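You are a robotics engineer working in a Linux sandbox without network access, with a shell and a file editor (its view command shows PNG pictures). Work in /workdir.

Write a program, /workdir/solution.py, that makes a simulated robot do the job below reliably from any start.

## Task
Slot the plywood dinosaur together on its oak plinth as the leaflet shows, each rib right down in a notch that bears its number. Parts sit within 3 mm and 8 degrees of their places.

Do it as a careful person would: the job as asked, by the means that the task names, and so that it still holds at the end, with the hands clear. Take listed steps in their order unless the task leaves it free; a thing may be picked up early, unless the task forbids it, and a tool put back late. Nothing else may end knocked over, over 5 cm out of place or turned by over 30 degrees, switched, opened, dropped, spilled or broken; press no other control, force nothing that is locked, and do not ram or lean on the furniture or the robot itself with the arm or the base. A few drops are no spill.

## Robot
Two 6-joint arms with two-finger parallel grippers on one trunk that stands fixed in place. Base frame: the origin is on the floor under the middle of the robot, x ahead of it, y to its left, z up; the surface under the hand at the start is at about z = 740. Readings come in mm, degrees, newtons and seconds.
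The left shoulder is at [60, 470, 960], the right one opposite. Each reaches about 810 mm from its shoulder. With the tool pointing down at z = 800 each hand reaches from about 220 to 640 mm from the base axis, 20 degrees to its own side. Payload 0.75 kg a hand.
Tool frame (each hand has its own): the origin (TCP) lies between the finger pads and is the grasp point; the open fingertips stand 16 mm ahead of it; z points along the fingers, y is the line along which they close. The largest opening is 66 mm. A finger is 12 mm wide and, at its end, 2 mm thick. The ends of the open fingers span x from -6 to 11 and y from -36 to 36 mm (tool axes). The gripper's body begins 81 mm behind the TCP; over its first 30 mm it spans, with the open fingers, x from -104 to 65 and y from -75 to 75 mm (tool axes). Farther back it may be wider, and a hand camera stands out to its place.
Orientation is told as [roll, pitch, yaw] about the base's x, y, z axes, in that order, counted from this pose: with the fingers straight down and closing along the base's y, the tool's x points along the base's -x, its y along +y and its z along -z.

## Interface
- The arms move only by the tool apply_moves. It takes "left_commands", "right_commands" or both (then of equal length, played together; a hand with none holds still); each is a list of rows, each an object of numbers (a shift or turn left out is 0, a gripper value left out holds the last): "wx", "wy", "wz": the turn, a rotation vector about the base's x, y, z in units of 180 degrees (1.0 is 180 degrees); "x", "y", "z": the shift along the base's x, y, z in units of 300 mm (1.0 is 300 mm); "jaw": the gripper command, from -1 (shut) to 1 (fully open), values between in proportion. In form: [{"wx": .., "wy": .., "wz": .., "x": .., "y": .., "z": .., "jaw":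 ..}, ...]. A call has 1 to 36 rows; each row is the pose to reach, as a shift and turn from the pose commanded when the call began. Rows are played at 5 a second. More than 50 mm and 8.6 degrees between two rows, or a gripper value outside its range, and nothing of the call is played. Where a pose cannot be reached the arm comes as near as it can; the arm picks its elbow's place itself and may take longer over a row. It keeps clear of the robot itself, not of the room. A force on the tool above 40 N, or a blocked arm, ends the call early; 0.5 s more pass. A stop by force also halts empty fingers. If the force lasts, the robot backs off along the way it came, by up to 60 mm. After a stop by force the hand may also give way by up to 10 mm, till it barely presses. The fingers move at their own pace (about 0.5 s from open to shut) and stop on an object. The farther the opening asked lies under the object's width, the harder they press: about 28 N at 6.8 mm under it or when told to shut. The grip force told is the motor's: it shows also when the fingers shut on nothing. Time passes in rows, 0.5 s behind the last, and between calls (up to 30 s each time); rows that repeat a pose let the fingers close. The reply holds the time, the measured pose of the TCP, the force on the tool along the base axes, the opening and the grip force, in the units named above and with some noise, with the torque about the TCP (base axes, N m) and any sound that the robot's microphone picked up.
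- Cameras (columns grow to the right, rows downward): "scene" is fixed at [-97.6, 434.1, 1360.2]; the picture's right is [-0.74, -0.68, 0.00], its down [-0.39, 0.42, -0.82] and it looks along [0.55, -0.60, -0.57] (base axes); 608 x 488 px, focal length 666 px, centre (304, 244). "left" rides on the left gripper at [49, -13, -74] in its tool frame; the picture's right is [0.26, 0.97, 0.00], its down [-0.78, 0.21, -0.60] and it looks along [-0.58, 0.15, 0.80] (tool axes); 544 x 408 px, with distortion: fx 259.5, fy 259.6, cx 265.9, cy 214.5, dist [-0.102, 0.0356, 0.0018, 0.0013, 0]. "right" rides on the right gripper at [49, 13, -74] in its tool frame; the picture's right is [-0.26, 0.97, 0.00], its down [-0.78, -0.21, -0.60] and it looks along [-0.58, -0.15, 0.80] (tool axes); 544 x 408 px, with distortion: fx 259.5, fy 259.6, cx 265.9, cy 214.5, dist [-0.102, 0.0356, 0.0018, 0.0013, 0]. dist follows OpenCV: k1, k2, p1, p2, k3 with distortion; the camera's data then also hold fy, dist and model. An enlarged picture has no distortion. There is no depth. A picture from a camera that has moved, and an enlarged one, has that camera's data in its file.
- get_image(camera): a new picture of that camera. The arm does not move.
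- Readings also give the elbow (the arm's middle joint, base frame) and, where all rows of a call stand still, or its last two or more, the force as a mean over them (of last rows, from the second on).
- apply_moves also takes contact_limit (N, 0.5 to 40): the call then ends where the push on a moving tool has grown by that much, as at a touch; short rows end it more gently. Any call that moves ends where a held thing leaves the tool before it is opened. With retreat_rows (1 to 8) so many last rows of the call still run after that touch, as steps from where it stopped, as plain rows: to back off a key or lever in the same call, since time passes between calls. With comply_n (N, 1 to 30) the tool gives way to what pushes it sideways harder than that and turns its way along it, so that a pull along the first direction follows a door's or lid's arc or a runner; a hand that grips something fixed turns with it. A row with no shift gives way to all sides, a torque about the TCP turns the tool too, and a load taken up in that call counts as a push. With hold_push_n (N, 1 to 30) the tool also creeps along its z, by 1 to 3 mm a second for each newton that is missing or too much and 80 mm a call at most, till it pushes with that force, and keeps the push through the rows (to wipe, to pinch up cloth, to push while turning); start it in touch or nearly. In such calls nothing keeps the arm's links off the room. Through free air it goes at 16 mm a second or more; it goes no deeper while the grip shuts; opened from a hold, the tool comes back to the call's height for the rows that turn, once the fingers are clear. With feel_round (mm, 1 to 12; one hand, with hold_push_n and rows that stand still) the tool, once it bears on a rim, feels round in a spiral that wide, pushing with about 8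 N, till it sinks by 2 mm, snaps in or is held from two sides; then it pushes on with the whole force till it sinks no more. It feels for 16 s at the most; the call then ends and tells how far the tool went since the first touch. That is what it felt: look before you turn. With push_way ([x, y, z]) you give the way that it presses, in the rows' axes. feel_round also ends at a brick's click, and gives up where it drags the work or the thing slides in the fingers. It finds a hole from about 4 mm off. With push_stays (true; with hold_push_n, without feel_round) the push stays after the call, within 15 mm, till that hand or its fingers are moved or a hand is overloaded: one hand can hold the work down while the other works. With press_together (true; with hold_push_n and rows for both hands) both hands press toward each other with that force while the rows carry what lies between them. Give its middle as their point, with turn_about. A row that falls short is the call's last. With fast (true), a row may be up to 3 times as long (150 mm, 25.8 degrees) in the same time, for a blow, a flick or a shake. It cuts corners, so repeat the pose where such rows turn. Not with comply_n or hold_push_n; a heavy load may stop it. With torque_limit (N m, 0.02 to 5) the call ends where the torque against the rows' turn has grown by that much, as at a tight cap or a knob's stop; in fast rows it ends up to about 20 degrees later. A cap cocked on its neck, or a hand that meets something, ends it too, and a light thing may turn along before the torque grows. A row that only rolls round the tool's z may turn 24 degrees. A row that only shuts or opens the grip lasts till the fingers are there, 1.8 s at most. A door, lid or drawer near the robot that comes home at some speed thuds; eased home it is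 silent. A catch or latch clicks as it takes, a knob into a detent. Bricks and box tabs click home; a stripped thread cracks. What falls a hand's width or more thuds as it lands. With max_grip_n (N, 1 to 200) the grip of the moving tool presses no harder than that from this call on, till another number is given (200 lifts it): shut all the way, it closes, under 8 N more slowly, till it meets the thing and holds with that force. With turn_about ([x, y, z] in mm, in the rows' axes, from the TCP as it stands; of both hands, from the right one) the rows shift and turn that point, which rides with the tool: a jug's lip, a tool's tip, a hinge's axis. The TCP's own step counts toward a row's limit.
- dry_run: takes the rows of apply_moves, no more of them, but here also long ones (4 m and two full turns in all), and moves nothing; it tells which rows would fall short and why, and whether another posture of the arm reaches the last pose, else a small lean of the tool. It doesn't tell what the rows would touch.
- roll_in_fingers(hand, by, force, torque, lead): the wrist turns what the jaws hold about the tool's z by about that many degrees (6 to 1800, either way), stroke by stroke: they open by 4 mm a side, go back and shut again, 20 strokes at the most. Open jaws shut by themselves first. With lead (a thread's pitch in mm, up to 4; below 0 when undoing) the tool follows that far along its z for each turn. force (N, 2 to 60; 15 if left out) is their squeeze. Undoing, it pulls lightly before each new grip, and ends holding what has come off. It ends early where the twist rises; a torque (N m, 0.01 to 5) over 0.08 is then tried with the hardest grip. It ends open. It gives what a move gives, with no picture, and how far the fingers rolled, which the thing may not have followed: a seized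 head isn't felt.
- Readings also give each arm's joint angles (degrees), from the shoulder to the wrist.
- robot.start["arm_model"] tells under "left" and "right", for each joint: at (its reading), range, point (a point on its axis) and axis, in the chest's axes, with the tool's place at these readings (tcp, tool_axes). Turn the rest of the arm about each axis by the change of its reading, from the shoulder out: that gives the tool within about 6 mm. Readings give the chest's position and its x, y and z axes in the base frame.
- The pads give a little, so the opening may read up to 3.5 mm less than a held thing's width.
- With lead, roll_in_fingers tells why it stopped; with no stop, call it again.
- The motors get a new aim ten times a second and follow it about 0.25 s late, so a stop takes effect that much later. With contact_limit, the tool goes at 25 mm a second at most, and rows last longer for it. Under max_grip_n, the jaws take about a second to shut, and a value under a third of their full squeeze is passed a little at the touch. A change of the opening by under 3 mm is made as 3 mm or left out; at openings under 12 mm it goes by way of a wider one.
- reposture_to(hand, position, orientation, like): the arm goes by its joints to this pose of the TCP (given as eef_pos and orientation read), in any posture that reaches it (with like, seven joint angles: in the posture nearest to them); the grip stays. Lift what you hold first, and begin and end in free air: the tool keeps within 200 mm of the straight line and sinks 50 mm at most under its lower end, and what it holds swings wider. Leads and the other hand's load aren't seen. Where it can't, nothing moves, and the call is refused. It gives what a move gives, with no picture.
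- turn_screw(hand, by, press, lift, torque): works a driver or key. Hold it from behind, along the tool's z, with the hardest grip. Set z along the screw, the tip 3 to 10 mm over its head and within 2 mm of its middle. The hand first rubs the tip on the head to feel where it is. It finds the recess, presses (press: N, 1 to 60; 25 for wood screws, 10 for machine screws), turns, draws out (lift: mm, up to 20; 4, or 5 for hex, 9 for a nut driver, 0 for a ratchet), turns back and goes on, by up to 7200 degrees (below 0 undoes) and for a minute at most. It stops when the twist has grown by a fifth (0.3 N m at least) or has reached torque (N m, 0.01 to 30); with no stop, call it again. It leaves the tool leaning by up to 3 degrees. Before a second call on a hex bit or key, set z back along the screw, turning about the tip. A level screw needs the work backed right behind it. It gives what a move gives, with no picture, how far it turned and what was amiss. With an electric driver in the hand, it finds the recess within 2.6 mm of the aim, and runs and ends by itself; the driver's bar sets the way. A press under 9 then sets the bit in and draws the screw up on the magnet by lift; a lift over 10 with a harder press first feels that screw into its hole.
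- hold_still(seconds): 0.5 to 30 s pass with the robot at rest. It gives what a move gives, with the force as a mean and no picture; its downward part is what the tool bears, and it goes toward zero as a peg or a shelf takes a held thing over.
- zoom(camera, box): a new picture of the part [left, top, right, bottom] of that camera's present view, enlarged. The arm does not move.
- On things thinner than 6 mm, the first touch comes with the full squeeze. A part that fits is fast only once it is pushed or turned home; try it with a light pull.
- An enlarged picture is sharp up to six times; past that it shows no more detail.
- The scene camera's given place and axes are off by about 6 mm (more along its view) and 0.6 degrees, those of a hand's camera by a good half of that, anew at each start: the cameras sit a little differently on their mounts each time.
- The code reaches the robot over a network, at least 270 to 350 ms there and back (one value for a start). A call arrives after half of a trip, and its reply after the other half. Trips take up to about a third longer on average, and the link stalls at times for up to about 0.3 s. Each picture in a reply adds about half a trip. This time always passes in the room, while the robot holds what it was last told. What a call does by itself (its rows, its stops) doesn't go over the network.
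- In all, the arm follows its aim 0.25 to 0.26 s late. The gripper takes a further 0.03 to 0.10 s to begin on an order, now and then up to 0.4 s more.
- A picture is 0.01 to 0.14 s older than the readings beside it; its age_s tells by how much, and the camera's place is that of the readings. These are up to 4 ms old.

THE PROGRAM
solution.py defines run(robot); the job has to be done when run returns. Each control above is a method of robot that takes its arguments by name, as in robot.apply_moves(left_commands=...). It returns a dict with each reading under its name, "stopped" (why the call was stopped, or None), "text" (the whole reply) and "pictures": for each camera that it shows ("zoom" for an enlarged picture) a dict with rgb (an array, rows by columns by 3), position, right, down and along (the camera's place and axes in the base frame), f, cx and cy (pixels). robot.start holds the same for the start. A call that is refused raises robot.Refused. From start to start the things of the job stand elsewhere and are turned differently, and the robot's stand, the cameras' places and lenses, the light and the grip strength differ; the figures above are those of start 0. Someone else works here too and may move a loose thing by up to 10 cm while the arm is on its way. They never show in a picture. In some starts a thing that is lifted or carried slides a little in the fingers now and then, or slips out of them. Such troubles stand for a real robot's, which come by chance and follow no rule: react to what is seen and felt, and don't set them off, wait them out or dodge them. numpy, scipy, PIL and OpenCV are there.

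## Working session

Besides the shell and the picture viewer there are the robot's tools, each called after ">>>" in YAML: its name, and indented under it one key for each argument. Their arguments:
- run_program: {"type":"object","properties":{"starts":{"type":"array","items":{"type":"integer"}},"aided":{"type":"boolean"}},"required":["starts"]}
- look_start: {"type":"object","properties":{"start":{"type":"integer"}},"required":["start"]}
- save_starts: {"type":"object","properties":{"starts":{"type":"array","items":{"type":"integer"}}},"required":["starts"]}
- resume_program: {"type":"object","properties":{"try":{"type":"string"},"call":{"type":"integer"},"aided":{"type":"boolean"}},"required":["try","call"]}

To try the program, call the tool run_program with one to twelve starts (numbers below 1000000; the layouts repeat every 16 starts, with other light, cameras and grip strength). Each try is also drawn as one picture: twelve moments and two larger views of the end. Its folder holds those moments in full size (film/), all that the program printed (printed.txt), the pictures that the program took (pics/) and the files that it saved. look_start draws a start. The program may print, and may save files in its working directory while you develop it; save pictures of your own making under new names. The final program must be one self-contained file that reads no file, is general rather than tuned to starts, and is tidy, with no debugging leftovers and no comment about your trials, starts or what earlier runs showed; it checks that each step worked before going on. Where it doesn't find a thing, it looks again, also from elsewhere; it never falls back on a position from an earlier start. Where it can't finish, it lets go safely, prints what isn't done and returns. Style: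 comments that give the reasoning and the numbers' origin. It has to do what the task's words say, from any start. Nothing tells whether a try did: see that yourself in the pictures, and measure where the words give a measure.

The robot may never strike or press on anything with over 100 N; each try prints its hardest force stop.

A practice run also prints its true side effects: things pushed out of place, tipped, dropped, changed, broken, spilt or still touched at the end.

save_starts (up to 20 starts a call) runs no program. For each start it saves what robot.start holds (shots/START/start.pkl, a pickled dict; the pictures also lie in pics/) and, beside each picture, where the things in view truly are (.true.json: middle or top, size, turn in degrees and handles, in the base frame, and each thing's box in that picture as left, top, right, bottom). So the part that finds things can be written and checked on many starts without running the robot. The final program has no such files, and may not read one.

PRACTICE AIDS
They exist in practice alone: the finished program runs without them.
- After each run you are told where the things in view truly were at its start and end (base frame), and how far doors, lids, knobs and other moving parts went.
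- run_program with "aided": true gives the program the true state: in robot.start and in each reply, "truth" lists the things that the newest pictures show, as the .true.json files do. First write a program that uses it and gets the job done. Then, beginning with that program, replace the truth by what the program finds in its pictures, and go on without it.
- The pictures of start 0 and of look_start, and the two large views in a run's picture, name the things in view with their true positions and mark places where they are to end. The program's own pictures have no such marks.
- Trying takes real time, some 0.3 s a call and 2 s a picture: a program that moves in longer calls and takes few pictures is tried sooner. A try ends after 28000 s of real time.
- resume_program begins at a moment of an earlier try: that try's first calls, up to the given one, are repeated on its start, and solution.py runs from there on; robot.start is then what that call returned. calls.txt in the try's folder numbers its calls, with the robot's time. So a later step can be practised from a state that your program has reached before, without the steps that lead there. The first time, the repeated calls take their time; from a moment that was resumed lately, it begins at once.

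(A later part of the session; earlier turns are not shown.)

```bash
cd /workdir && ls && wc -l src/*.py dev/*.py && cat build.sh && cat src/00_head.py src/10_solids.py src/20_kit.py
```

```text
__pycache__
build.sh
dev
dump.py
mont.py
pics
runs
shots
solution.py
src
src_v1
start0
    94 src/00_head.py
   117 src/10_solids.py
    81 src/20_kit.py
   235 src/30_vision.py
   260 src/40_arm.py
   221 src/50_bench.py
   296 src/60_job.py
    48 dev/an1.py
    21 dev/an2.py
    20 dev/an3.py
    11 dev/an4.py
    25 dev/an5.py
    11 dev/an6.py
    41 dev/base0.py
    84 dev/base1.py
    15 dev/full.py
    24 dev/off.py
    25 dev/shapes0.py
    65 dev/spy.py
    13 dev/t1.py
    23 dev/t10.py
    22 dev/t11.py
    11 dev/t2.py
    48 dev/t3.py
    25 dev/t4.py
    11 dev/t5.py
    15 dev/t6.py
    15 dev/t7.py
    15 dev/t8.py
    22 dev/t9.py
   233 dev/vis1.py
  2147 total
#!/bin/bash
# ./build.sh [dev tail files]; without tails: the final program, with the #DEV lines left out
cd /workdir
if [ $# -eq 0 ]; then cat src/*.py | grep -v '#DEV' > solution.py; else cat src/*.py "$@" > solution.py; fi
python3 -m py_compile solution.py
"""Slots the plywood dinosaur together on its oak plinth, in the leaflet's order.

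Lengths are in mm and poses are 4 x 4 matrices.
"""
import itertools

import cv2
import numpy as np
from scipy.optimize import least_squares, linear_sum_assignment
from scipy.spatial import ConvexHull
from scipy.spatial.transform import Rotation


class Trouble(Exception):
    """A step did not work; the text says what was seen or felt."""


# ---------------------------------------------------------------- poses

def twist(six):
    """The pose made of a shift and a rotation vector."""
    pose = np.eye(4)
    pose[:3, :3] = cv2.Rodrigues(np.array(six[3:], float))[0]
    pose[:3, 3] = six[:3]
    return pose


def untwist(pose):
    return np.r_[pose[:3, 3], Rotation.from_matrix(pose[:3, :3]).as_rotvec()]


def shift(x=0.0, y=0.0, z=0.0):
    return twist([x, y, z, 0, 0, 0])


def turn(x=0.0, y=0.0, z=0.0):
    """A turn about the origin, as a rotation vector in degrees."""
    return twist(np.radians([0, 0, 0, x, y, z]))


def frame(origin, axes):
    """The pose with the given origin and (rounded) x, y and z axes."""
    u, _, v = np.linalg.svd(np.array(axes, float).T)
    pose = shift(*origin)
    pose[:3, :3] = u @ v
    return pose


def inverse(pose):
    back = np.eye(4)
    back[:3, :3] = pose[:3, :3].T
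    back[:3, 3] = -pose[:3, 3] @ pose[:3, :3]
    return back


def place(pose, points):
    return np.asarray(points, float) @ pose[:3, :3].T + pose[:3, 3]


def step_to(goal, pose):
    """The shift and turn, along the outer axes, that take pose to goal."""
    return np.r_[goal[:3, 3] - pose[:3, 3], untwist(goal @ inverse(pose))[3:]]


def stepped(pose, six):
    return shift(*(pose[:3, 3] + six[:3])) @ twist(np.r_[0, 0, 0, six[3:]]) @ shift(*-pose[:3, 3]) @ pose


def apart(one, other):
    """How far two poses differ: mm and degrees."""
    six = step_to(one, other)
    return np.linalg.norm(six[:3]), np.degrees(np.linalg.norm(six[3:]))


def line(start, end, mm, degrees):
    """Poses from start (left out) to end, at most so many mm and degrees apart."""
    count = int(np.ceil(max(np.max(np.divide(apart(start, end), (mm, degrees))), 1)))
    six = step_to(end, start)
    return [stepped(start, six * (k + 1) / count) for k in range(count)]


def heading(pose):
    """The direction of a pose's x axis over the table, in degrees."""
    return np.degrees(np.arctan2(pose[1, 0], pose[0, 0]))


def leeway(mm, degrees, pivot=np.eye(4)):
    """How a body may be off: standard deviations along and about the axes of a pivot in it,
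    as a matrix that turns unit errors into twists of the body."""
    axes = pivot[:3, :3]
    carry = np.block([[axes, np.cross(pivot[:3, 3], axes.T).T], [np.zeros((3, 3)), axes]])
    return carry * np.r_[np.broadcast_to(mm, 3), np.radians(np.broadcast_to(degrees, 3))]


# ---------------------------------------------------------------- solids and bodies

BACKDROP, FACE, CUT, STAINED, HOLE, OAK, OAK_SIDE, RIM, BLACK = range(9)
# How the materials look beside the grey table, measured in hand camera pictures as logarithms:
# brightness, red over green, green over blue. Differences of these ignore light and colour cast.
LOOKS = np.array([[0, 0, 0], [-.2, .17, .36], [.15, .16, .34], [-.7, .18, .15], [-1.2, .18, .2],
                  [-.2, .28, .34], [-.8, .27, .32], [-.3, .16, .32], [-1.2, 0, 0]])


def dotted(segments, pitch):
    """Points along straight edges, and the edges' directions there."""
    points, tangents = [], []
    for start, end in segments:
        length = np.linalg.norm(end - start)
        count = max(1, round(length / pitch))
        points += [start + (end - start) * (k + .5) / count for k in range(count)]
        tangents += [(end - start) / length] * count
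    return np.array(points), np.array(tangents)


class Board:
    """A board cut to an outline. It stands in the x-z plane, or lies flat with its top at z = 0."""

    def __init__(self, outline, thickness, flat=False, holes=(), face=FACE, side=CUT, pitch=2.0):
        self.axes = np.eye(3) if flat else np.array([[1., 0, 0], [0, 0, -1], [0, 1, 0]])
        low, high = (-thickness, 0) if flat else (-thickness / 2, thickness / 2)
        self.outline, self.face, self.side = np.array(outline, float), face, side
        self.sides = np.roll(self.outline, -1, 0) - self.outline
        self.holes = np.array(holes, float).reshape(-1, 2, 2)
        self.box = np.array([[*self.outline.min(0), low], [*self.outline.max(0), high]])
        rings = [np.c_[self.outline, np.full(len(self.outline), level)] for level in (low, high)]
        rings += [np.array([(a, b, high), (c, b, high), (c, d, high), (a, d, high)])
                  for (a, b), (c, d) in self.holes]
        rings = [ring @ self.axes.T for ring in rings]
        self.corners = np.vstack(rings[:2])
        segments = [pair for ring in rings for pair in zip(ring, np.roll(ring, -1, 0))]
        self.points, self.tangents = dotted(segments + list(zip(*rings[:2])), pitch)
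        self.skin = np.vstack([self.corners, self.points])

    def cast(self, origin, rays):
        """Where rays from the origin first hit: depth (in ray lengths), facet and material."""
        depth, facet, material = np.full(len(rays), np.inf), *np.zeros((2, len(rays)), int)
        origin, rays = origin @ self.axes, rays @ self.axes + 1e-12
        slabs = (self.box[:, None] - origin) / rays
        enter, leave = np.maximum(slabs.min(0), 0), slabs.max(0)
        near = np.flatnonzero(enter.max(1) < leave.min(1))
        rays, enter, leave = rays[near], enter[near, 2:], leave[near, 2:]
        away = self.outline - origin[:2]
        slant = rays[:, :1] * self.sides[:, 1] - rays[:, 1:2] * self.sides[:, 0] + 1e-12
        reach = (away[:, 0] * self.sides[:, 1] - away[:, 1] * self.sides[:, 0]) / slant
        share = (away[:, 0] * rays[:, 1:2] - away[:, 1] * rays[:, :1]) / slant
        crossed = (share >= 0) & (share < 1)
        # An odd number of crossings before the ray enters the board's plane: it lands on the face.
        on_face = (crossed & (reach < enter)).sum(1) % 2 == 1
        reach = np.where(crossed & (reach >= enter) & (reach < leave), reach, np.inf)
        spot = (origin[:2] + enter * rays[:, :2])[:, None]
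        in_hole = ((spot > self.holes[:, 0]) & (spot < self.holes[:, 1])).all(2).any(1)
        depth[near] = np.where(on_face, enter[:, 0], reach.min(1))
        facet[near] = np.where(on_face, -1, reach.argmin(1))
        material[near] = np.where(on_face, np.where(in_hole, HOLE, self.face), self.side)
        return depth, facet, material


class Lump:
    """A convex piece of a black gripper. Only the edges listed are known well enough to be fitted."""

    def __init__(self, corners, edges=()):
        self.corners = np.array(corners, float)
        self.planes = np.unique(ConvexHull(self.corners).equations.round(6), axis=0)
        self.points, self.tangents = (dotted(self.corners[list(edges)], 1.0) if edges
                                      else np.zeros((2, 0, 3)))
        self.skin = np.vstack([self.corners, dotted(itertools.combinations(self.corners, 2), 15)[0]])

    def outside(self, points):
        """About how far points lie outside (below zero: inside)."""
        return (points @ self.planes[:, :3].T + self.planes[:, 3]).max(-1)

    def cast(self, origin, rays):
        slant = rays @ self.planes[:, :3].T + 1e-12
        reach = -(self.planes[:, :3] @ origin + self.planes[:, 3]) / slant
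        enter = np.where(slant < 0, reach, -np.inf).max(1)
        leave = np.where(slant > 0, reach, np.inf).min(1)
        depth = np.where((enter < leave) & (enter > 0), enter, np.inf)
        return depth, np.zeros(len(rays), int), np.full(len(rays), BLACK)


class Body:
    """A solid (or a bare frame) with its pose in its parent; without a parent, in the room."""

    def __init__(self, solid=None, local=np.eye(4), parent=None, name=""):
        self.solid, self.local, self.parent, self.name = solid, local, parent, name

    @property
    def pose(self):
        return self.local if self.parent is None else self.parent.pose @ self.local

    def rides_on(self, other):
        return self is other or (self.parent is not None and self.parent.rides_on(other))

    def hang_on(self, parent):
        """Changes the parent without moving."""
        self.local = self.pose if parent is None else inverse(parent.pose) @ self.pose
        self.parent = parent


def corners_of(bodies):
    return np.vstack([place(body.pose, body.solid.corners) for body in bodies])


def clearance(lumps, others):
    """About how far the pieces of a gripper stay from other bodies (below zero: they collide)."""
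    if not others:
        return np.inf
    points = np.vstack([place(body.pose, body.solid.skin) for body in others])
    return min(body.solid.outside(place(inverse(body.pose), points)).min() for body in lumps)


# ---------------------------------------------------------------- the kit, as measured in close-ups

PLY = 6.0            # thickness of every part
SLOT = 3.3           # half the width of every slot and notch
LEG_PITCH = 66.0     # mortises, and the notches under the backbone, from the middle
SUNK = 12.0          # depth of the racks' slots and of the mortises
RACK_SLOTS = np.arange(-120, 121, 30)
# The backbone's notches from head to tail, for ribs 1 to 7, ribs 7 to 1 and the two spikes.
NOTCHES = np.r_[np.arange(-143, 144, 22), 169, 195]
RISE = [29, 34, 41, 49.4, 57.4, 63.75, 67.1]
FLOORS = np.r_[RISE, RISE[::-1], 23.8, 21.4]
TOOTH = 11.0         # height of the teeth over the notches' floors


def mirrored(half):
    return [*half, *[(-x, z) for x, z in half[::-1] if x > 0]]


def oblong(x, y):
    return [(-x, -y), (x, -y), (x, y), (-x, y)]


def rib_outline(size):
    width, slot, crest = 16 + 5 * size, 18 + 6 * size, 23 + 3 * size
    neck, plate = slot + 14, 9.5 + size / 2
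    return mirrored([(0, neck + crest), (plate, neck + .66 * crest), (plate, neck + .36 * crest), (7, neck),
                     (.55 * width, neck - 4), (.9 * width, 19 + 5 * size), (width, 9 + 3 * size),
                     (.62 * width + 7.1, 0), (.62 * width - 1.4, 0), (.65 * width - 1.5, 2 + 3 * size),
                     (.43 * width, 5 + 5 * size), (5.4, slot - 13), (SLOT, slot - 10), (SLOT, slot)])


def backbone_outline():
    def notch(at, floor, fore, aft, way):
        return [(at - 6, fore), (at - SLOT, fore - 3 * way), (at - SLOT, floor),
                (at + SLOT, floor), (at + SLOT, aft - 3 * way), (at + 6, aft)]

    def back(at):
        return np.interp(at, np.r_[-166, NOTCHES, 212], np.r_[34.5, FLOORS + TOOTH, 30])

    points = [(-217.5, 21), (-200.8, 34.5), (-182.8, 39), (-166.3, 34.5)]
    for at, floor in zip(NOTCHES, FLOORS):
        points += notch(at, floor, back(at - 6), back(at + 6), 1)
    points += [(212, 30), (236, 37.5), (216, 15.3), (192, 7), (169, 8.7), (143, 11.3), (121, 14), (99, 17)]
    belly = [(77, 20.5), *notch(LEG_PITCH, 34, 23.3, 21.7, -1)[::-1], (55, 24.5), (33, 28.2), (11, 30)]
    points += mirrored(belly) + [(-99, 17), (-121, 14), (-143, 11.3), (-166.8, 8.3)]
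    return points + [(-178.8, 2.5), (-208.8, .5), (-211.5, 7), (-195.5, 11.3), (-215.5, 12.3)]


SHAPES = {f"rib {size}": Board(rib_outline(size), PLY) for size in range(1, 8)}
SHAPES["leg frame"] = Board(mirrored([(SLOT, 88), (SLOT, 97), (5.8, 100), (20, 100), (34, 86), (40, 58), (38, 12),
                                      (37, 0), (21, 0), (20, 12), (22, 48), (14, 66), (0, 70)]), PLY)
SHAPES["spike"] = Board(mirrored([(8, 38), (27.7, 62), (15, 22), (15, 0), (5.4, 0), (5.4, 9), (SLOT, 12), (SLOT, 22)]),
                        PLY)
BACKBONE = Board(backbone_outline(), PLY)
PLINTH = Board(mirrored([(148, -60), (160, -48), (160, 48), (148, 60)]), 22, True,
               [((x - 3.5, y - 9.5), (x + 3.5, y + 9.5)) for x, y in oblong(LEG_PITCH, 29)], OAK, OAK_SIDE, 3)
RACK = Board(oblong(140, 55), 18, True, [((x - 3.4, -46), (x + 3.4, 46)) for x in RACK_SLOTS], STAINED, RIM, 3)
STAND = Board(oblong(85, 25), 6, True, (), STAINED, RIM, 3)
UPRIGHT = Board([(-24, 0), (24, 0), (16, 45), (-16, 45)], PLY, face=STAINED)

# The gripper in its tool frame. A finger is given for y > 0, with its pad at y = 0.
TIP = 16.0
PAD = shift(3.6, 0, TIP)   # midway between the fingers' ends


def sections(*levels):
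    """The corners of oblong cross sections, each given as z, its range of x and its range of y."""
    return [(x, y, z) for z, across, thick in levels for y in thick for x in across]


FINGER = [Lump(sections((TIP, (-1.36, 8.65), (0, 1.56)), (-14, (-11.8, 14.6), (2.85, 15.1))),
               [(0, 1), (2, 3), (0, 2), (1, 3), (0, 4), (1, 5), (2, 6), (3, 7)]),
          Lump(sections((-14, (-11.8, 14.6), (2.85, 15.1)), (-33, (-20, 18.5), (4.5, 23.5)))),
          Lump(sections((-33, (-20, 18.5), (4.5, 23.5)), (-50, (-29, 27), (6.5, 26)), (-75, (-22, 18), (7, 26))))]
GRIPPER = [Lump(sections((near, across, (-half, half)), (far, across, (-half, half))))
           for near, far, across, half in ((-75, -102, (-26, 18), 75),      # rail
                                           (-75, -96, (18, 65), 25),        # camera
                                           (-95, -142, (-120, -26), 25),    # housing opposite the camera
                                           (-102, -230, (-42, 25), 38))]    # wrist
```

```bash
cd /workdir && cat src/30_vision.py src/40_arm.py
```

```text
# ---------------------------------------------------------------- seeing

def channels(rgb):
    """Brightness, red over green and green over blue, as logarithms (the 6 calms dark pixels)."""
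    return np.log(rgb + 6) @ np.float32([[1 / 3, 1, 0], [1 / 3, -1, 1], [1 / 3, 0, -1]])


def sample(image, pixels):
    return cv2.remap(image, pixels.astype(np.float32), None, cv2.INTER_LINEAR, borderMode=cv2.BORDER_REPLICATE)


class View:
    """An undistorted picture, the camera that took it and the grippers as they stood then."""

    def __init__(self, picture, camera, grippers):
        self.rgb = np.float32(picture["rgb"])
        self.focus, self.centre = picture["f"], np.array([picture["cx"], picture["cy"]]) - .5
        self.camera, self.grippers = camera, grippers

    def pixels(self, points):
        return points[..., :2] / np.maximum(points[..., 2:], 1) * self.focus + self.centre

    def rays(self, pixels):
        return np.c_[(pixels - self.centre) / self.focus, np.ones(len(pixels))]

    def within(self, pixels):
        return ((pixels > 3) & (pixels < np.array(self.rgb.shape[1::-1]) - 4)).all(-1)

    def cast(self, bodies, rays):
        """Depth, body, facet and material of what each ray meets first."""
        found = [np.full(len(rays), np.inf), *np.zeros((3, len(rays)), int)]
        for number, body in enumerate([*bodies, *self.grippers]):
            eye = inverse(body.pose) @ self.camera.pose
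            depth, facet, material = body.solid.cast(eye[:3, 3], rays @ eye[:3, :3].T)
            nearer = depth < found[0]
            found = [np.where(nearer, new, old) for new, old in zip((depth, number + 1, facet, material), found)]
        return found


class Edges:
    """Points on the edges of some bodies that a view should show, with the materials on both sides."""

    def __init__(self, view, scene, bodies, room=2.0):
        poses = [inverse(view.camera.pose) @ body.pose for body in bodies]
        self.view, self.bodies = view, bodies
        self.owner = np.concatenate([np.full(len(body.solid.points), k) for k, body in enumerate(bodies)])
        self.points = np.vstack([place(pose, body.solid.points) for pose, body in zip(poses, bodies)])
        self.along = np.vstack([body.solid.tangents @ pose[:3, :3].T for pose, body in zip(poses, bodies)])
        self.pixels = view.pixels(self.points)
        self.keep((self.points[:, 2] > 20) & view.within(self.pixels))
        self.keep(view.cast(scene, self.points)[0] > 1 - .15 / self.points[:, 2])
        self.along = view.pixels(self.points + .1 * self.along) - self.pixels
        length = np.linalg.norm(self.along, axis=1) + 1e-9
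        self.along /= length[:, None]
        self.across = self.along[:, ::-1] * (1, -1)
        beside = np.vstack([self.pixels + self.across * offset for offset in (-room, -.05, .05, room)])
        _, body, facet, material = (found.reshape(4, -1) for found in view.cast(scene, view.rays(beside)))
        self.sides = material[1:3].T
        # An edge between two pieces of plywood shows only by its shading, so it is a weak witness.
        self.clear = (material[1] != material[2]) & ~np.isin(self.sides, (FACE, CUT)).all(1)
        self.keep((material[0] == material[1]) & (material[2] == material[3])
                  & (self.clear | (body[1] != body[2]) | (facet[1] != facet[2]))
                  & (self.sides != BLACK).any(1) & (length * self.points[:, 2] / view.focus > .025))

    def keep(self, chosen):
        for name, value in vars(self).items():
            if isinstance(value, np.ndarray):
                setattr(self, name, value[chosen])

    def slopes(self, free):
        """Pixels by which each edge moves across itself per unit error of the free bodies."""
        x, y, z = self.points.T
        pull = np.c_[self.across, -(self.across[:, 0] * x + self.across[:, 1] * y) / z]
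        pull *= (self.view.focus / z)[:, None]
        blocks = []
        for body, spread in free.items():
            pose = inverse(self.view.camera.pose) @ body.pose
            local = pull @ pose[:3, :3]
            carried = np.array([owner.rides_on(body) for owner in self.bodies], int)[self.owner]
            sign = carried - self.view.camera.rides_on(body)
            blocks.append(np.c_[local, np.cross(place(inverse(pose), self.points), local)] @ spread * sign[:, None])
        return np.hstack(blocks)

    def profile(self, reach, pitch):
        """How much each place across each edge looks like that edge (0 to 1), and its steepness there."""
        pad = round(2.5 / pitch)
        offsets = np.arange(-reach / pitch - pad, reach / pitch + pad + 1) * pitch
        spots = self.pixels[:, None] + self.across[:, None] * offsets[:, None]
        rgb = sum(sample(self.view.rgb, spots + self.along[:, None] * side) for side in (-1.2, 0, 1.2)) / 3

        def at(*steps):
            return sum(rgb[:, pad + k:len(offsets) - pad + k] for k in steps) / len(steps)

        jump = channels(at(pad, pad - 1)) - channels(at(-pad, 1 - pad))
        wanted = (LOOKS[self.sides[:, 1]] - LOOKS[self.sides[:, 0]])[:, None]
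        # Brightness changes with shading, most of all behind things; blur takes up to half the colour.
        light = np.where((self.sides == BACKDROP).any(1), .5, .35)[:, None]
        tint = np.select([(self.sides == BLACK).any(1), (self.sides == HOLE).any(1)], [.15, .09], .04)[:, None]
        miss, colour = jump[..., 1:] - .85 * wanted[..., 1:], .25 * wanted[..., 1:]
        misfit = (miss ** 2).sum(2) - (miss * colour).sum(2) ** 2 / (tint ** 2 + (colour ** 2).sum(2))
        misfit = misfit / tint ** 2 + ((jump[..., 0] - wanted[..., 0]) / light) ** 2
        # A clear edge must also show a good part of its contrast, the right way round.
        keen = wanted / np.dstack([light, tint, tint]) ** 2
        contrast = (jump * keen).sum(2) / ((wanted * keen).sum(2) + 1e-9)
        contrast = np.where(self.clear[:, None], np.clip(2.5 * contrast - .25, 0, 1), 1)
        one = round(1 / pitch)
        slope = (at(one) - at(-one)) / (rgb.mean(1, keepdims=True) + 6)
        steep = np.sqrt(slope.mean(2) ** 2 + 6 * slope.var(2))
        likeness = np.exp(-misfit / 4) * contrast * steep ** 2 / (steep ** 2 + .1 ** 2)
        return likeness * self.view.within(spots[:, pad:len(offsets) - pad]), steep

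    def matches(self, reach):
        """The three likeliest places of each edge within reach: offsets in pixels, and scores."""
        likeness, steep = self.profile(reach + .5, .5)
        before, here, after = steep[:, :-2], steep[:, 1:-1], steep[:, 2:]
        score = np.where((here > before) & (here >= after), likeness[:, 1:-1], 0)
        bend = np.minimum(before - 2 * here + after, -1e-6)
        offset = np.arange(-reach, reach + .1, .5) + np.clip(.25 * (before - after) / bend, -.5, .5)
        best = np.argsort(-score, 1)[:, :3]
        return np.take_along_axis(offset, best, 1), np.take_along_axis(score, best, 1)


def visible_edges(views, scene, bodies, room=2.0):
    return [edges for edges in (Edges(view, scene, bodies, room) for view in views) if len(edges.owner)]


def support(views, scene, bodies):
    """Of the clear edge points that the views should show: the share found within a pixel, and their number."""
    found = []
    for edges in visible_edges(views, scene, bodies):
        found += list((edges.matches(1)[1][:, 0] > .15)[edges.clear])
    return sum(found) / max(len(found), 1), len(found)


def nudge(free, errors):
    for (body, spread), part in zip(free.items(), errors.reshape(len(free), -1)):
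        body.local = body.local @ twist(spread @ part)


def rough_errors(views, scene, bodies, free):
    """Searches the whole leeway for the errors that put most clear edges on likely places."""
    reach, slopes, tables = 70, [], []
    for edges in visible_edges(views, scene, bodies, room=3.0):
        edges.keep(np.flatnonzero(edges.clear)[::1 + edges.clear.sum() // 300])
        if len(edges.owner):
            slopes.append(edges.slopes(free))
            tables.append(np.float32(edges.profile(reach, 1)[0]))
    if not slopes:
        return np.zeros(6 * len(free))
    slopes, table = np.vstack(slopes), np.vstack(tables)
    chance = np.random.default_rng(0)
    trials = chance.normal(size=(6000, slopes.shape[1]))
    # The best trials breed, in ever narrower steps and with ever less allowance in pixels.
    for allowance, scatter in ((4, .3), (3, .2), (2, .12), (1, .07), (1, .04), (1, 0)):
        eased = cv2.GaussianBlur(cv2.dilate(table, np.ones((1, 2 * allowance + 1))), (0, 1), allowance)
        columns = np.clip(np.rint(trials @ slopes.T).astype(int) + reach, 0, 2 * reach)
        merit = eased[np.arange(len(table)), columns].mean(1) - .003 * (trials ** 2).sum(1)
        trials = np.repeat(trials[np.argsort(-merit)[:30]], 70, 0)
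        trials[1:] += chance.normal(size=trials[1:].shape) * scatter
    return trials[0]


def fit(views, scene, bodies, free, search=False):
    """Moves the free bodies (a dict of their leeways) till the edges of bodies lie on those in the views.
    Returns the information gained, in the leeways' units."""
    total = np.zeros(6 * len(free))
    gained = np.zeros((len(total), len(total)))
    if search:
        total = rough_errors(views, scene, bodies, free)
        nudge(free, total)
    for reach in (8, 4, 3):
        seen = visible_edges(views, scene, bodies)
        if not seen:
            break
        slopes = np.vstack([edges.slopes(free) for edges in seen])
        offsets, scores = (np.vstack(part) for part in zip(*(edges.matches(reach) for edges in seen)))
        scores *= np.where(np.concatenate([edges.clear for edges in seen]), 1, .3 * (reach < 8))[:, None]
        errors = np.zeros(len(total))
        # Each point leans to the match nearest to the present guess; far matches fade out step by step.
        for width in np.geomspace(.6 * reach, max(.5, reach / 6), 8):
            lean = scores * np.exp(-.5 * ((offsets - (slopes @ errors)[:, None]) / width) ** 2)
            trust = lean.sum(1) + 1e-9
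            weight = .3 * scores[:, 0] * trust / (trust + .1)
            gained = slopes.T @ (slopes * weight[:, None])
            wish = slopes.T @ (weight * (lean * offsets).sum(1) / trust)
            errors = np.linalg.solve(gained + np.eye(len(total)), wish - total)
        nudge(free, errors)
        total = total + errors
    return gained


def wood_map(view, materials):
    """Per pixel, how much it looks like one of the materials."""
    looks = channels(cv2.GaussianBlur(view.rgb, (0, 0), 1.2))
    # Wood is yellower than all else, so the least yellow third of the lit pixels shows the cast of grey.
    lit = looks[looks[..., 0] > np.percentile(looks[..., 0], 40)]
    looks -= np.median(lit[lit[:, 2] <= np.percentile(lit[:, 2], 33)], 0)
    misfit = (((looks[..., None, :] - LOOKS) / (.4, .05, .08)) ** 2).sum(-1)
    odds = np.exp(-misfit / 2) + 1e-4 * (np.arange(len(LOOKS)) == BACKDROP)
    odds[..., [HOLE, OAK_SIDE, RIM]] = 0
    return np.float32(odds[..., list(materials)].sum(-1) / odds.sum(-1))


def likely_places(view, bodies, materials, turns, count=3):
    """Poses on the table where a patch of the materials has the plan of the bodies, best first.
    The first body carries the others and keeps its height."""
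    cell, start = 3.0, bodies[0].pose
    height = start[2, 3]
    x, y = np.meshgrid(np.arange(100, 800, cell), np.arange(-850, 450, cell))
    points = place(inverse(view.camera.pose), np.dstack([x, y, np.full_like(x, height)]))
    pixels = view.pixels(points)
    shown = view.within(pixels) & (points[..., 2] > 50)
    shown[shown] = view.cast([], points[shown])[0] > 1
    wood = sample(wood_map(view, materials), pixels)
    found = []
    for angle in turns:
        plan = np.zeros((181, 181), np.uint8)
        for body in bodies:
            corners = place(turn(z=angle) @ shift(*-start[:3, 3]) @ body.pose, body.solid.corners)
            for ring in np.split(np.int32(np.rint(corners[:, :2] / cell)) + 90, 2):
                cv2.fillPoly(plan, [ring], 1)
        around = np.float32(cv2.dilate(plan, np.ones((13, 13))) - cv2.dilate(plan, np.ones((3, 3))))
        merit = (cv2.filter2D((wood - .2) * shown, -1, np.float32(plan / plan.sum()), borderType=0)
                 - cv2.filter2D(wood * shown, -1, around / around.sum(), borderType=0))
        for _ in range(count):
            top = np.unravel_index(merit.argmax(), merit.shape)
            found.append((merit[top], shift(x[top], y[top], height) @ turn(z=angle) @ shift(*-start[:3, 3]) @ start))
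            merit[np.hypot(x - x[top], y - y[top]) < 60] = -1
    best = []
    for merit, pose in sorted(found, key=lambda entry: -entry[0]):
        if merit > .15 and len(best) < count and all(np.any(np.greater(apart(pose, other), 30)) for other in best):
            best.append(pose)
    return best


# ---------------------------------------------------------------- the arms

DOWN = turn(y=180)   # fingers straight down, closing along y, the camera on the side of -x
JOINTS = [0, 1, 3, 4, 5, 6]   # the third of the seven readings is a dummy
HAND = 216.0         # from the wrist's centre to the fingertips
# Upper arm and forearm add up to 606 mm. This much leaves the elbow bent by 22 degrees; nearer to
# straight, making up for sag and friction would ask for poses out of reach.
REACH = 595.0


class Dropped(Trouble):
    """The fingers have lost their part."""


def pointing(yaw=0.0, lean=0.0):
    """The tool turned about the vertical, with its wrist leaning to the camera's side."""
    return turn(z=yaw) @ turn(y=-lean) @ DOWN


def gripper_bodies(hand, gap):
    fingers = [Body(lump, shift(y=way * gap / 2) @ np.diag([1, way, 1, 1]), hand)
               for lump in FINGER for way in (1, -1)]
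    return fingers + [Body(lump, np.eye(4), hand) for lump in GRIPPER]


def gripper_at(pose, gap):
    return gripper_bodies(Body(None, pose), gap)


def camera_pose(picture):
    return frame(picture["position"], [picture[axis] for axis in ("right", "down", "along")])


class Arm:
    """An arm that is told and tells true poses: it makes up for the errors of its readings and for friction."""

    def __init__(self, robot, side):
        self.robot, self.side, self.partner = robot, side, None
        self.way = 1 if side == "left" else -1
        start = robot.start
        model, chest = start["arm_model"][side], frame(start["chest position"], start["chest axes"])
        self.zero, self.limits = np.radians(model["at"])[JOINTS], np.radians(model["range"])[JOINTS]
        self.pivots = place(chest, np.array(model["point"])[JOINTS])
        self.axes = np.array(model["axis"])[JOINTS] @ chest[:3, :3].T
        self.axes /= np.linalg.norm(self.axes, axis=1, keepdims=True)
        self.tool = chest @ frame(model["tcp"], model["tool_axes"])
        # The readings' errors: zeros of the joints, a twist of the base, a twist of the tool.
        self.errors = np.zeros(18)
        # Friction stops each joint short of its aim by its play, on the side toward which it was last
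        # dragged. The sag is what the tool misses beyond that.
        self.play, self.dragged, self.sag = np.zeros((3, 6))
        self.lens = start["pictures"][side]
        self.held, self.mount = None, np.eye(4)
        self.read(start)
        self.aim = self.reading
        self.mount = self.told_mount = inverse(self.reading) @ camera_pose(self.lens)
        self.rebuild()

    def chain(self, angles):
        """The tool's pose as it would be read at these joint angles, and its Jacobian."""
        pose, pivots, axes = np.eye(4), [], []
        for pivot, axis, angle in zip(self.pivots, self.axes, angles - self.zero):
            pivots.append(place(pose, pivot))
            axes.append(pose[:3, :3] @ axis)
            joint = twist([0, 0, 0, *axis * angle])
            joint[:3, 3] = pivot - joint[:3, :3] @ pivot
            pose = pose @ joint
        pose = pose @ self.tool
        return pose, np.hstack([np.cross(axes, pose[:3, 3] - pivots), axes]).T

    def unchain(self, pose, angles):
        """The joint angles near the given ones at which pose would be read, or None."""
        scale = np.repeat([1, 200], 3)   # a turn counts as the way of the wrist, 200 mm behind the TCP
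        for _ in range(40):
            reached, slopes = self.chain(angles)
            miss, slopes = step_to(pose, reached) * scale, slopes * scale[:, None]
            if np.abs(miss).max() < .01:
                return angles
            change = np.linalg.solve(slopes.T @ slopes + 4 * np.eye(6), slopes.T @ miss)
            angles = angles + change / max(1, np.abs(change).max() / .3)
        return None

    def true_pose(self, angles):
        return twist(self.errors[6:12]) @ self.chain(angles + self.errors[:6])[0] @ twist(self.errors[12:])

    def eased(self, pose):
        """The pose, leaned about the fingertips by as little as brings the wrist within reach."""
        tip = place(pose, (0, 0, TIP))
        way = tip - place(twist(self.errors[6:12]), self.pivots[1])
        far = np.linalg.norm(way)
        allowed = np.arccos(np.clip((far ** 2 + HAND ** 2 - REACH ** 2) / (2 * far * HAND), -1, 1))
        axis = np.cross(pose[:3, 2], way / far)
        excess = max(np.arccos(pose[:3, 2] @ way / far) - allowed, 0)
        return shift(*tip) @ twist([0, 0, 0, *axis * excess / np.linalg.norm(axis)]) @ shift(*-tip) @ pose

    def angles_for(self, pose, near=None):
        """Joint readings for a true pose (eased), or None."""
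        if near is None:
            # A plain elbow-up posture that faces the pose.
            way = pose[:2, 3] - self.pivots[0, :2]
            bearing, yaw = np.arctan2(way[1], way[0]), np.arctan2(-pose[0, 1], pose[1, 1])
            near = np.array([bearing, .4, 1.3, 0, 1.2, (bearing - yaw + np.pi) % (2 * np.pi) - np.pi])
        bare = inverse(twist(self.errors[6:12])) @ self.eased(pose) @ inverse(twist(self.errors[12:]))
        angles = self.unchain(bare, near + self.errors[:6])
        if angles is None:
            return None
        angles = angles - self.errors[:6]
        return angles if ((angles > self.limits[:, 0] + .05) & (angles < self.limits[:, 1] - .05)).all() else None

    def reaches(self, pose, ease=.01):
        """Whether the arm gets there, eased by so many degrees at most. A wrist that is bent by
        under 15 degrees does not count: small moves would swing it round."""
        if apart(self.eased(pose), pose)[1] > ease:
            return False
        angles = self.angles_for(pose)
        return angles is not None and angles[4] > np.radians(15)

    def read(self, reply):
        reading = shift(*reply[f"{self.side}_eef_pos"])
        reading[:3, :3] = Rotation.from_euler("xyz", reply[f"{self.side}_orientation"], True).as_matrix()
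        self.angles = np.radians(reply[f"{self.side}_joint angles"])[JOINTS]
        self.gap = reply[f"{self.side}_finger_gap"]
        self.note(reading @ DOWN)

    def note(self, reading):
        """Takes in the tool's pose, which is read more finely than the joints are."""
        fine = self.unchain(reading, self.angles)
        self.reading, self.angles = reading, self.angles if fine is None else fine
        self.rebuild()

    def rebuild(self):
        """Sets up the gripper's bodies anew, so that earlier views keep theirs."""
        self.hand = Body(None, self.true_pose(self.angles))
        self.camera = Body(None, self.mount, self.hand)
        self.bodies = gripper_bodies(self.hand, self.gap)
        if self.held:
            self.held.parent = self.hand

    @property
    def pose(self):
        return self.hand.pose

    def plan(self, goals, pace):
        """Joint angles along straight lines through the goals."""
        path, angles, at = [], self.angles, self.pose
        for goal in goals:
            for pose in line(at, goal, pace, 7):
                angles = self.angles_for(pose, angles)
                if angles is None:
                    raise Trouble(f"the {self.side} arm cannot reach {pose[:3, 3].round()}")
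                path.append(angles)
            at = goal
        return path

    def send(self, aims, gap=None):
        """Plays poses, given as the robot reads them, as rows."""
        poses = [pose for start, end in zip([self.aim, *aims], aims) for pose in line(start, end, 48, 8.4)]
        for first in range(0, len(poses), 36):
            rows = []
            for pose in poses[first:first + 36]:
                six = step_to(pose, self.aim) / np.repeat([300, np.pi], 3)
                rows.append(dict(zip(("x", "y", "z", "wx", "wy", "wz"), map(float, six))))
                if gap is not None:
                    rows[-1]["jaw"] = gap / 33 - 1
            reply = self.robot.apply_moves(**{f"{self.side}_commands": rows})
            self.aim = pose
            self.read(reply)
            self.partner.read(reply)
            if reply["stopped"]:
                self.aim, self.dragged, self.sag = self.reading, np.zeros(6), np.zeros(6)
            if self.held and self.gap < PLY / 2:
                raise Dropped(f"the {self.side} hand has lost the {self.held.name}")
            if reply["stopped"]:
                raise Trouble(f"the {self.side} arm was stopped: {reply['stopped']}")

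    def led(self, angles):
        """The aim that leaves the joints at these angles, but for the sag. The shoulder's
        friction grows with its load, and so with how far out the wrist is."""
        load = np.ones(6)
        load[1] = np.linalg.norm((place(self.chain(angles)[0], (0, 0, TIP - HAND)) - self.pivots[0])[:2]) / 500
        return angles + self.play * load * self.dragged

    def follow(self, path, gap=None):
        """Goes through joint angles. The aim of each joint leads by its play,
        so that joints which turn back start with the others."""
        aims = []
        for last, angles in zip([self.angles, *path], path):
            self.dragged = np.clip(self.dragged + (angles - last) / np.radians(.06), -1, 1)
            for point in ([angles] if aims else [last, angles]):
                aims.append(stepped(self.chain(self.led(point))[0], self.sag))
        self.send(aims, gap)

    def move(self, *goals, pace=40, gap=None, touching=False):
        """Goes through true poses, pace mm a row, and eases off at the end so as not to overshoot.
        Unless something may be touched, what is left of the way corrects the sag."""
        *path, last, end = self.angles, *self.plan(goals, pace)
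        self.follow([*path, last][1:] + [last + share * (end - last) for share in (.6, .9, 1)], gap)
        if not touching:
            self.sag = step_to(self.aim, self.chain(self.led(self.angles))[0])

    def settle(self, goal, way, point, within):
        """Runs in along a short way till a point, given in the tool's frame, stops within so many mm
        of that line. Friction leaves a joint anywhere in its play unless it always comes from the same
        side, so every joint takes a run-up; then runs differ by only 0.7 mm, and each corrects the next."""
        end, start = (self.plan([pose], np.inf)[-1] for pose in (goal, shift(*np.negative(way)) @ goal))
        run = np.copysign(np.maximum(np.abs(end - start), np.radians([.25, .6, .8, .4, .6, .4])), end - start)
        for gain in [.8] + [.5] * 9:
            self.follow([end - share * run for share in (1, 1, .75, .5, .25, 0, 0)])
            miss = place(self.eased(goal), point) - place(self.pose, point)
            print(" %.1f" % np.linalg.norm(miss), end="")  #DEV
            if np.linalg.norm(np.cross(miss, way)) < within * np.linalg.norm(way) and np.linalg.norm(miss) < 2:
                return
            self.sag += gain * step_to(self.chain(end)[0], self.reading)

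    def step(self, way):
        """Shifts the aim, 6 mm a row at most. While the arm goes on in the same direction, friction
        stays as it is and the tool follows within 0.5 mm, unless it meets something."""
        aims = line(self.aim, shift(*way) @ self.aim, 6, 1)
        self.send(aims + aims[-1:])

    def find_play(self):
        """Turns all joints forth and back in free air, and sees how far they lag."""
        start, lags = self.angles, []
        for way in (-1, 1, -1):
            angles = start + way * np.radians([1, 2.5, -2.5, 1.5, 1.5, 1.5])
            self.send(line(self.aim, self.chain(angles)[0], 5, 2))
            lags.append(angles - self.angles)
        self.play, self.dragged = np.ones(6), np.ones(6)
        self.play = np.abs(lags[2] - lags[1]) / 2 / (self.led(start) - start)
        # Part of the lag fades at rest, most of all in the light joints. And too little lead
        # only leaves a joint short, while too much makes it turn back once more.
        self.play *= (.7, .9, .45, .6, .3, .5)
        self.dragged = np.sign(angles - start)
        self.sag = step_to(self.aim, self.chain(self.led(self.angles))[0])

    def grip(self, gap):
        """Sets the opening; the arm holds still meanwhile."""
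        self.send([self.aim] * 3, gap)

    def box_around(self, points):
        """The part of the camera's picture that shows the points, in the picture's own shape."""
        lens, size = self.lens, np.array(self.lens["rgb"].shape[1::-1], float)
        local = place(inverse(self.camera.pose), points)
        flat = np.clip(local[:, :2] / np.maximum(local[:, 2:], 20), -1.3, 1.3)
        square = (flat ** 2).sum(1, keepdims=True)
        bent = flat * (1 + lens["dist"][0] * square + lens["dist"][1] * square ** 2)
        pixels = np.clip(bent * lens["f"] + (lens["cx"], lens["cy"]), 0, size)
        span = size * np.clip((np.ptp(pixels, axis=0) / size).max() + .08, 1 / 6, 1)
        corner = np.clip((pixels.min(0) + pixels.max(0) - span) / 2, 0, size - span)
        return [*corner, *(corner + span)]

    def looking_at(self, point, height, yaw, lean):
        """The tool's pose, at a height, that has a point amid the picture's half that the fingers leave free."""
        pose = shift(z=height) @ pointing(yaw, lean)
        camera = pose @ self.mount
        sight = camera[:3, :3] @ (0, -.36, .93)
        seen = camera[:3, 3] + sight * (point[2] - camera[2, 3]) / sight[2]
        return shift(*(point - seen)) @ pose
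```

```bash
cd /workdir && cat src/50_bench.py
```

```text
# ---------------------------------------------------------------- finding the things and calibrating the arms

TABLE = 740.0        # about; the survey measures it
CLOSE = 950.0        # the hand's height for close views: 70 mm over the tallest part in a rack
SEEN = .55           # share of its edges that a thing must show to count as found


class Bench:
    """The two arms and what stands on the table. The arms' readings are off by up to some degrees,
    but in a way that fixed errors of joints, base and tool explain to 0.3 mm. The survey finds those
    errors from views of the things that are screwed down, and with them where everything is."""

    def __init__(self, robot):
        self.robot = robot
        self.left, self.right = Arm(robot, "left"), Arm(robot, "right")
        self.left.partner, self.right.partner = self.right, self.left
        self.table = TABLE
        self.things, self.fixtures, self.shots, self.sightings = [], [], [], []

    def view(self, arm, points=None):
        """A picture from a hand's camera, enlarged round the points if any are given."""
        box = [0, 0, *arm.lens["rgb"].shape[1::-1]] if points is None else arm.box_around(points)
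        picture = self.robot.zoom(camera=arm.side, box=[float(edge) for edge in box])["pictures"]["zoom"]
        arm.note(camera_pose(picture) @ inverse(arm.told_mount))
        return View(picture, arm.camera, self.left.bodies + self.right.bodies)

    def on(self, root):
        return [body for body in self.things if body.rides_on(root)]

    def loaded(self, arm, pose):
        """The gripper, and what it holds, as they would be at a pose."""
        hand = Body(None, arm.eased(pose))
        return gripper_bodies(hand, arm.gap) + ([Body(arm.held.solid, arm.held.local, hand)] if arm.held else [])

    def travel(self, arm, goal, gap=None, room=40):
        """Up, across and down, 15 mm over all that is near the way. If the other hand
        is nearer to the way than room, it goes aside first."""
        start, angles = arm.pose, arm.angles_for(goal)
        if angles is None:
            raise Trouble(f"the {arm.side} arm cannot reach {goal[:3, 3].round()}")
        # Halfway, the hand is turned as it is halfway in the joints, so it never winds past their limits.
        half = arm.true_pose((arm.angles + angles) / 2)
        half[:3, 3] = (start[:3, 3] + goal[:3, 3]) / 2
        loads = [corners_of(self.loaded(arm, pose)) for pose in line(start, half, 40, 20) + line(half, goal, 40, 20)]
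        loads.append(corners_of(self.loaded(arm, start)))
        hang = max(load[0, 2] - load[:, 2].min() for load in loads) + TIP
        plan = np.vstack([load[load[:, 2] < load[:, 2].min() + 100, :2] for load in loads])
        tops = [self.table]
        for body in self.things:
            corners = corners_of([body])
            near = ((plan > corners[:, :2].min(0) - 40) & (plan < corners[:, :2].max(0) + 40)).all(1)
            if body is not arm.held and near.any():
                tops.append(corners[:, 2].max())
        way = [shift(z=max(max(tops) + 15 + hang - pose[2, 3], 0)) @ pose for pose in (start, half, goal)] + [goal]
        other = arm.partner
        for first, last in zip([start, *way], way):
            if any(clearance(other.bodies, self.loaded(arm, pose)) < room for pose in line(first, last, 50, 20)):
                self.stand_by(other, room=-np.inf)
                break
        arm.move(*way, gap=gap)

    def stand_by(self, arm, room=40):
        """Takes a hand to its own side, clear of the model and of the other hand."""
        self.travel(arm, shift(330, 300 * arm.way, 1000) @ pointing(-60 * arm.way, 30), room=room)

    def look_at(self, arm, point, height, yaw, lean):
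        """Takes the camera to face a point. Where the arm is too short, the hand leans more
        and turns so that the wrist comes nearer to the shoulder."""
        way = np.subtract(point[:2], arm.pivots[0, :2])
        bearing = np.degrees(np.arctan2(way[1], way[0]))
        for share in np.linspace(0, 1, 9):
            pose = arm.looking_at(np.array(point), height, yaw + share * (bearing - yaw), lean + share * (45 - lean))
            if arm.reaches(pose):
                self.travel(arm, pose)
                return True
        return False

    def find_mount(self, arm):
        """Fits the camera's place on the gripper to the outline of the open fingertips."""
        view, tips = self.view(arm), arm.bodies[:2]
        fit([view], [], tips, {arm.camera: leeway(3, .3)}, search=True)
        if support([view], [], tips)[0] < SEEN:
            arm.rebuild()
            return False
        arm.mount = arm.camera.local
        return True

    def find(self, arm, bodies, materials, turns, looks, slack):
        """Looks from one place after another till it finds the bodies, which ride on the first of them."""
        root = bodies[0]
        scene = [body for body in self.things if body not in bodies] + bodies
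        for look in looks:
            if not self.look_at(arm, *look):
                continue
            view, tried = self.view(arm), []
            for pose in likely_places(view, bodies, materials, turns):
                root.local = pose
                fit([view], scene, bodies, {root: slack}, search=True)
                share, count = support([view], scene, bodies)
                tried.append((share * count / (count + 40), root.local))
            merit, root.local = max(tried, key=lambda entry: entry[0], default=(0, root.local))
            if merit > .4:
                self.things = scene
                return view
        raise Trouble(f"the {root.name} is not to be found")

    def sight(self, arm, view, angles, root, slack=None):
        """Notes where a fixture lies as seen from the camera. With a slack, it is searched for."""
        before, bodies = root.local, self.on(root)
        spread = leeway(10, 3, inverse(root.pose) @ view.camera.parent.pose) if slack is None else slack
        gained = fit([view], self.things, bodies, {root: spread}, search=slack is not None)
        share, count = support([view], self.things, bodies)
        if share * count / (count + 40) > .4:
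            seen = inverse(view.camera.pose) @ root.pose
            # The readings' own scatter, 0.2 mm and 0.05 degrees at the camera, comes on top of the fit's.
            scatter = leeway(.2, .05, inverse(seen))
            doubt = spread @ np.linalg.inv(gained + 1e-3 * np.eye(6)) @ spread.T + scatter @ scatter.T
            self.sightings.append((arm, angles, root, inverse(seen), np.linalg.inv(np.linalg.cholesky(doubt))))
        root.local = before

    def adjust(self):
        """Solves for the arms' errors, the table's height and the fixtures' places from all sightings."""
        arms = (self.left, self.right)
        # Told: the hand is off by some mm and 2 to 6 degrees. The wrist's joints account for most of it.
        likely = np.r_[np.radians([1, 1, 1, 4, 3, 3]), [4] * 3, np.radians([.5] * 3), [4] * 3, np.radians([1] * 3)]

        def misfit(values):
            for arm, errors in zip(arms, values[:36].reshape(2, 18)):
                arm.errors = errors * likely
            for (root, height), (x, y, angle) in zip(self.fixtures, values[37:].reshape(-1, 3)):
                root.local = shift(x, y, TABLE + values[36] + height) @ turn(z=angle)
            return np.concatenate([values[:36], values[36:37] / 3] + [
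                weight @ untwist(back @ inverse(arm.true_pose(angles) @ arm.mount) @ root.pose)
                for arm, angles, root, back, weight in self.sightings])

        start = [arm.errors / likely for arm in arms] + [[0]]
        start += [[*root.pose[:2, 3], heading(root.pose)] for root, _ in self.fixtures]
        values = least_squares(misfit, np.concatenate(start), loss="soft_l1", f_scale=3, ftol=1e-4).x
        misfit(values)
        self.table = TABLE + values[36]
        for arm in arms:
            arm.rebuild()
        for arm, view, angles in self.shots:
            view.camera.parent.local = arm.true_pose(angles)

    def shoot(self, arm, root, view=None):
        """Adds a view of a fixture from where the arm stands to the calibration."""
        view = view or self.view(arm)
        self.shots.append((arm, view, arm.angles))
        self.sight(arm, view, arm.angles, root, leeway(7, 2.5, inverse(root.pose) @ arm.pose))

    def survey_fixture(self, arm, bodies, materials, turns, looks, height):
        view = self.find(arm, bodies, materials, turns, looks, leeway(12, 4))
        self.fixtures.append((bodies[0], height))
        self.shoot(arm, bodies[0], view)
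        self.adjust()
        return bodies[0]

    def circle(self, arm, root, stations):
        """Views of a fixture with the wrist turned and bent in different ways."""
        for yaw, lean in stations:
            if self.look_at(arm, root.pose[:3, 3], CLOSE, yaw, lean):
                self.shoot(arm, root)
        self.adjust()

    def survey(self):
        left, right = self.left, self.right
        self.racks = {}
        for arm, way in ((left, 1), (right, -1)):
            arm.grip(66)
            arm.find_play()
            spots = [(450, 100), (380, 250), (520, -20)] if arm is left else [(450, -540), (380, -380), (520, -650)]
            looks = [((x, y, TABLE), 1060, yaw, 0) for yaw in (-90, -50) for x, y in spots]
            if not any(self.look_at(arm, *look) and self.find_mount(arm) for look in looks):
                raise Trouble(f"the {arm.side} camera does not show its fingertips")
            rack = Body(RACK, shift(z=TABLE + 18), name=f"{arm.side} rack")
            self.racks[arm] = self.survey_fixture(arm, [rack], (STAINED, FACE, CUT), range(-90, 90, 5), looks, 18)
        self.circle(left, self.racks[left], [(-20, 5), (-110, 15), (-90, 45), (-70, 0)])
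        self.stand_by(left)
        self.circle(right, self.racks[right], [(-90, 30), (10, -15), (60, 20), (90, -10)])

        stand = Body(STAND, shift(z=TABLE + 6), name="backbone's stand")
        self.backbone = Body(BACKBONE, np.eye(4), stand, "backbone")
        uprights = [Body(UPRIGHT, shift(x) @ turn(z=90), stand) for x in (-LEG_PITCH, LEG_PITCH)]
        middle = (self.racks[left].pose[:3, 3] + self.racks[right].pose[:3, 3]) / 2
        looks = [(middle + (x, y, 0), 1060, 0, 5) for x in (80, -50) for y in (0, -120, 120)]
        self.stand = self.survey_fixture(right, [stand, self.backbone, *uprights], (STAINED, FACE, CUT),
                                         range(0, 360, 5), looks, 6)
        self.circle(right, stand, [(-25, 10), (25, 35), (70, 15)])
        self.circle(right, self.racks[left], [(90, 35)])
        self.stand_by(right)
        self.circle(left, stand, [(-65, 40)])

        self.parts = self.name_parts()
        # With the parts known and the views in place, every view tells more, and of every fixture.
        self.sightings = []
        for (arm, view, angles), (root, _) in itertools.product(self.shots, self.fixtures):
            if support([view], self.things, self.on(root))[1] > 150:
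                self.sight(arm, view, angles, root)
        self.adjust()

    def name_parts(self):
        """Tells the parts in the racks by their outlines; the kit has two of each."""
        kinds = [*SHAPES] * 2
        parts = [Body(None, shift(x, 0, -SUNK) @ turn(z=90), rack) for rack in self.racks.values() for x in RACK_SLOTS]
        views = {rack: [view for who, view, _ in self.shots if who is arm][:5] for arm, rack in self.racks.items()}
        # The first round knows nothing of what hides what; the second takes that from the first.
        for _ in range(2):
            shares = np.zeros((len(parts), len(SHAPES)))
            for row, part in zip(shares, parts):
                others = [part.parent] + [other for other in parts
                                          if other.solid and other.parent is part.parent and other is not part]
                for column, shape in enumerate(SHAPES.values()):
                    trial = Body(shape, part.local, part.parent)
                    row[column] = support(views[part.parent], others + [trial], [trial])[0]
            for part, column in zip(parts, linear_sum_assignment(-np.tile(shares, 2))[1]):
                part.name, part.solid = kinds[column], SHAPES[kinds[column]]
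        self.things += parts
        return parts
```

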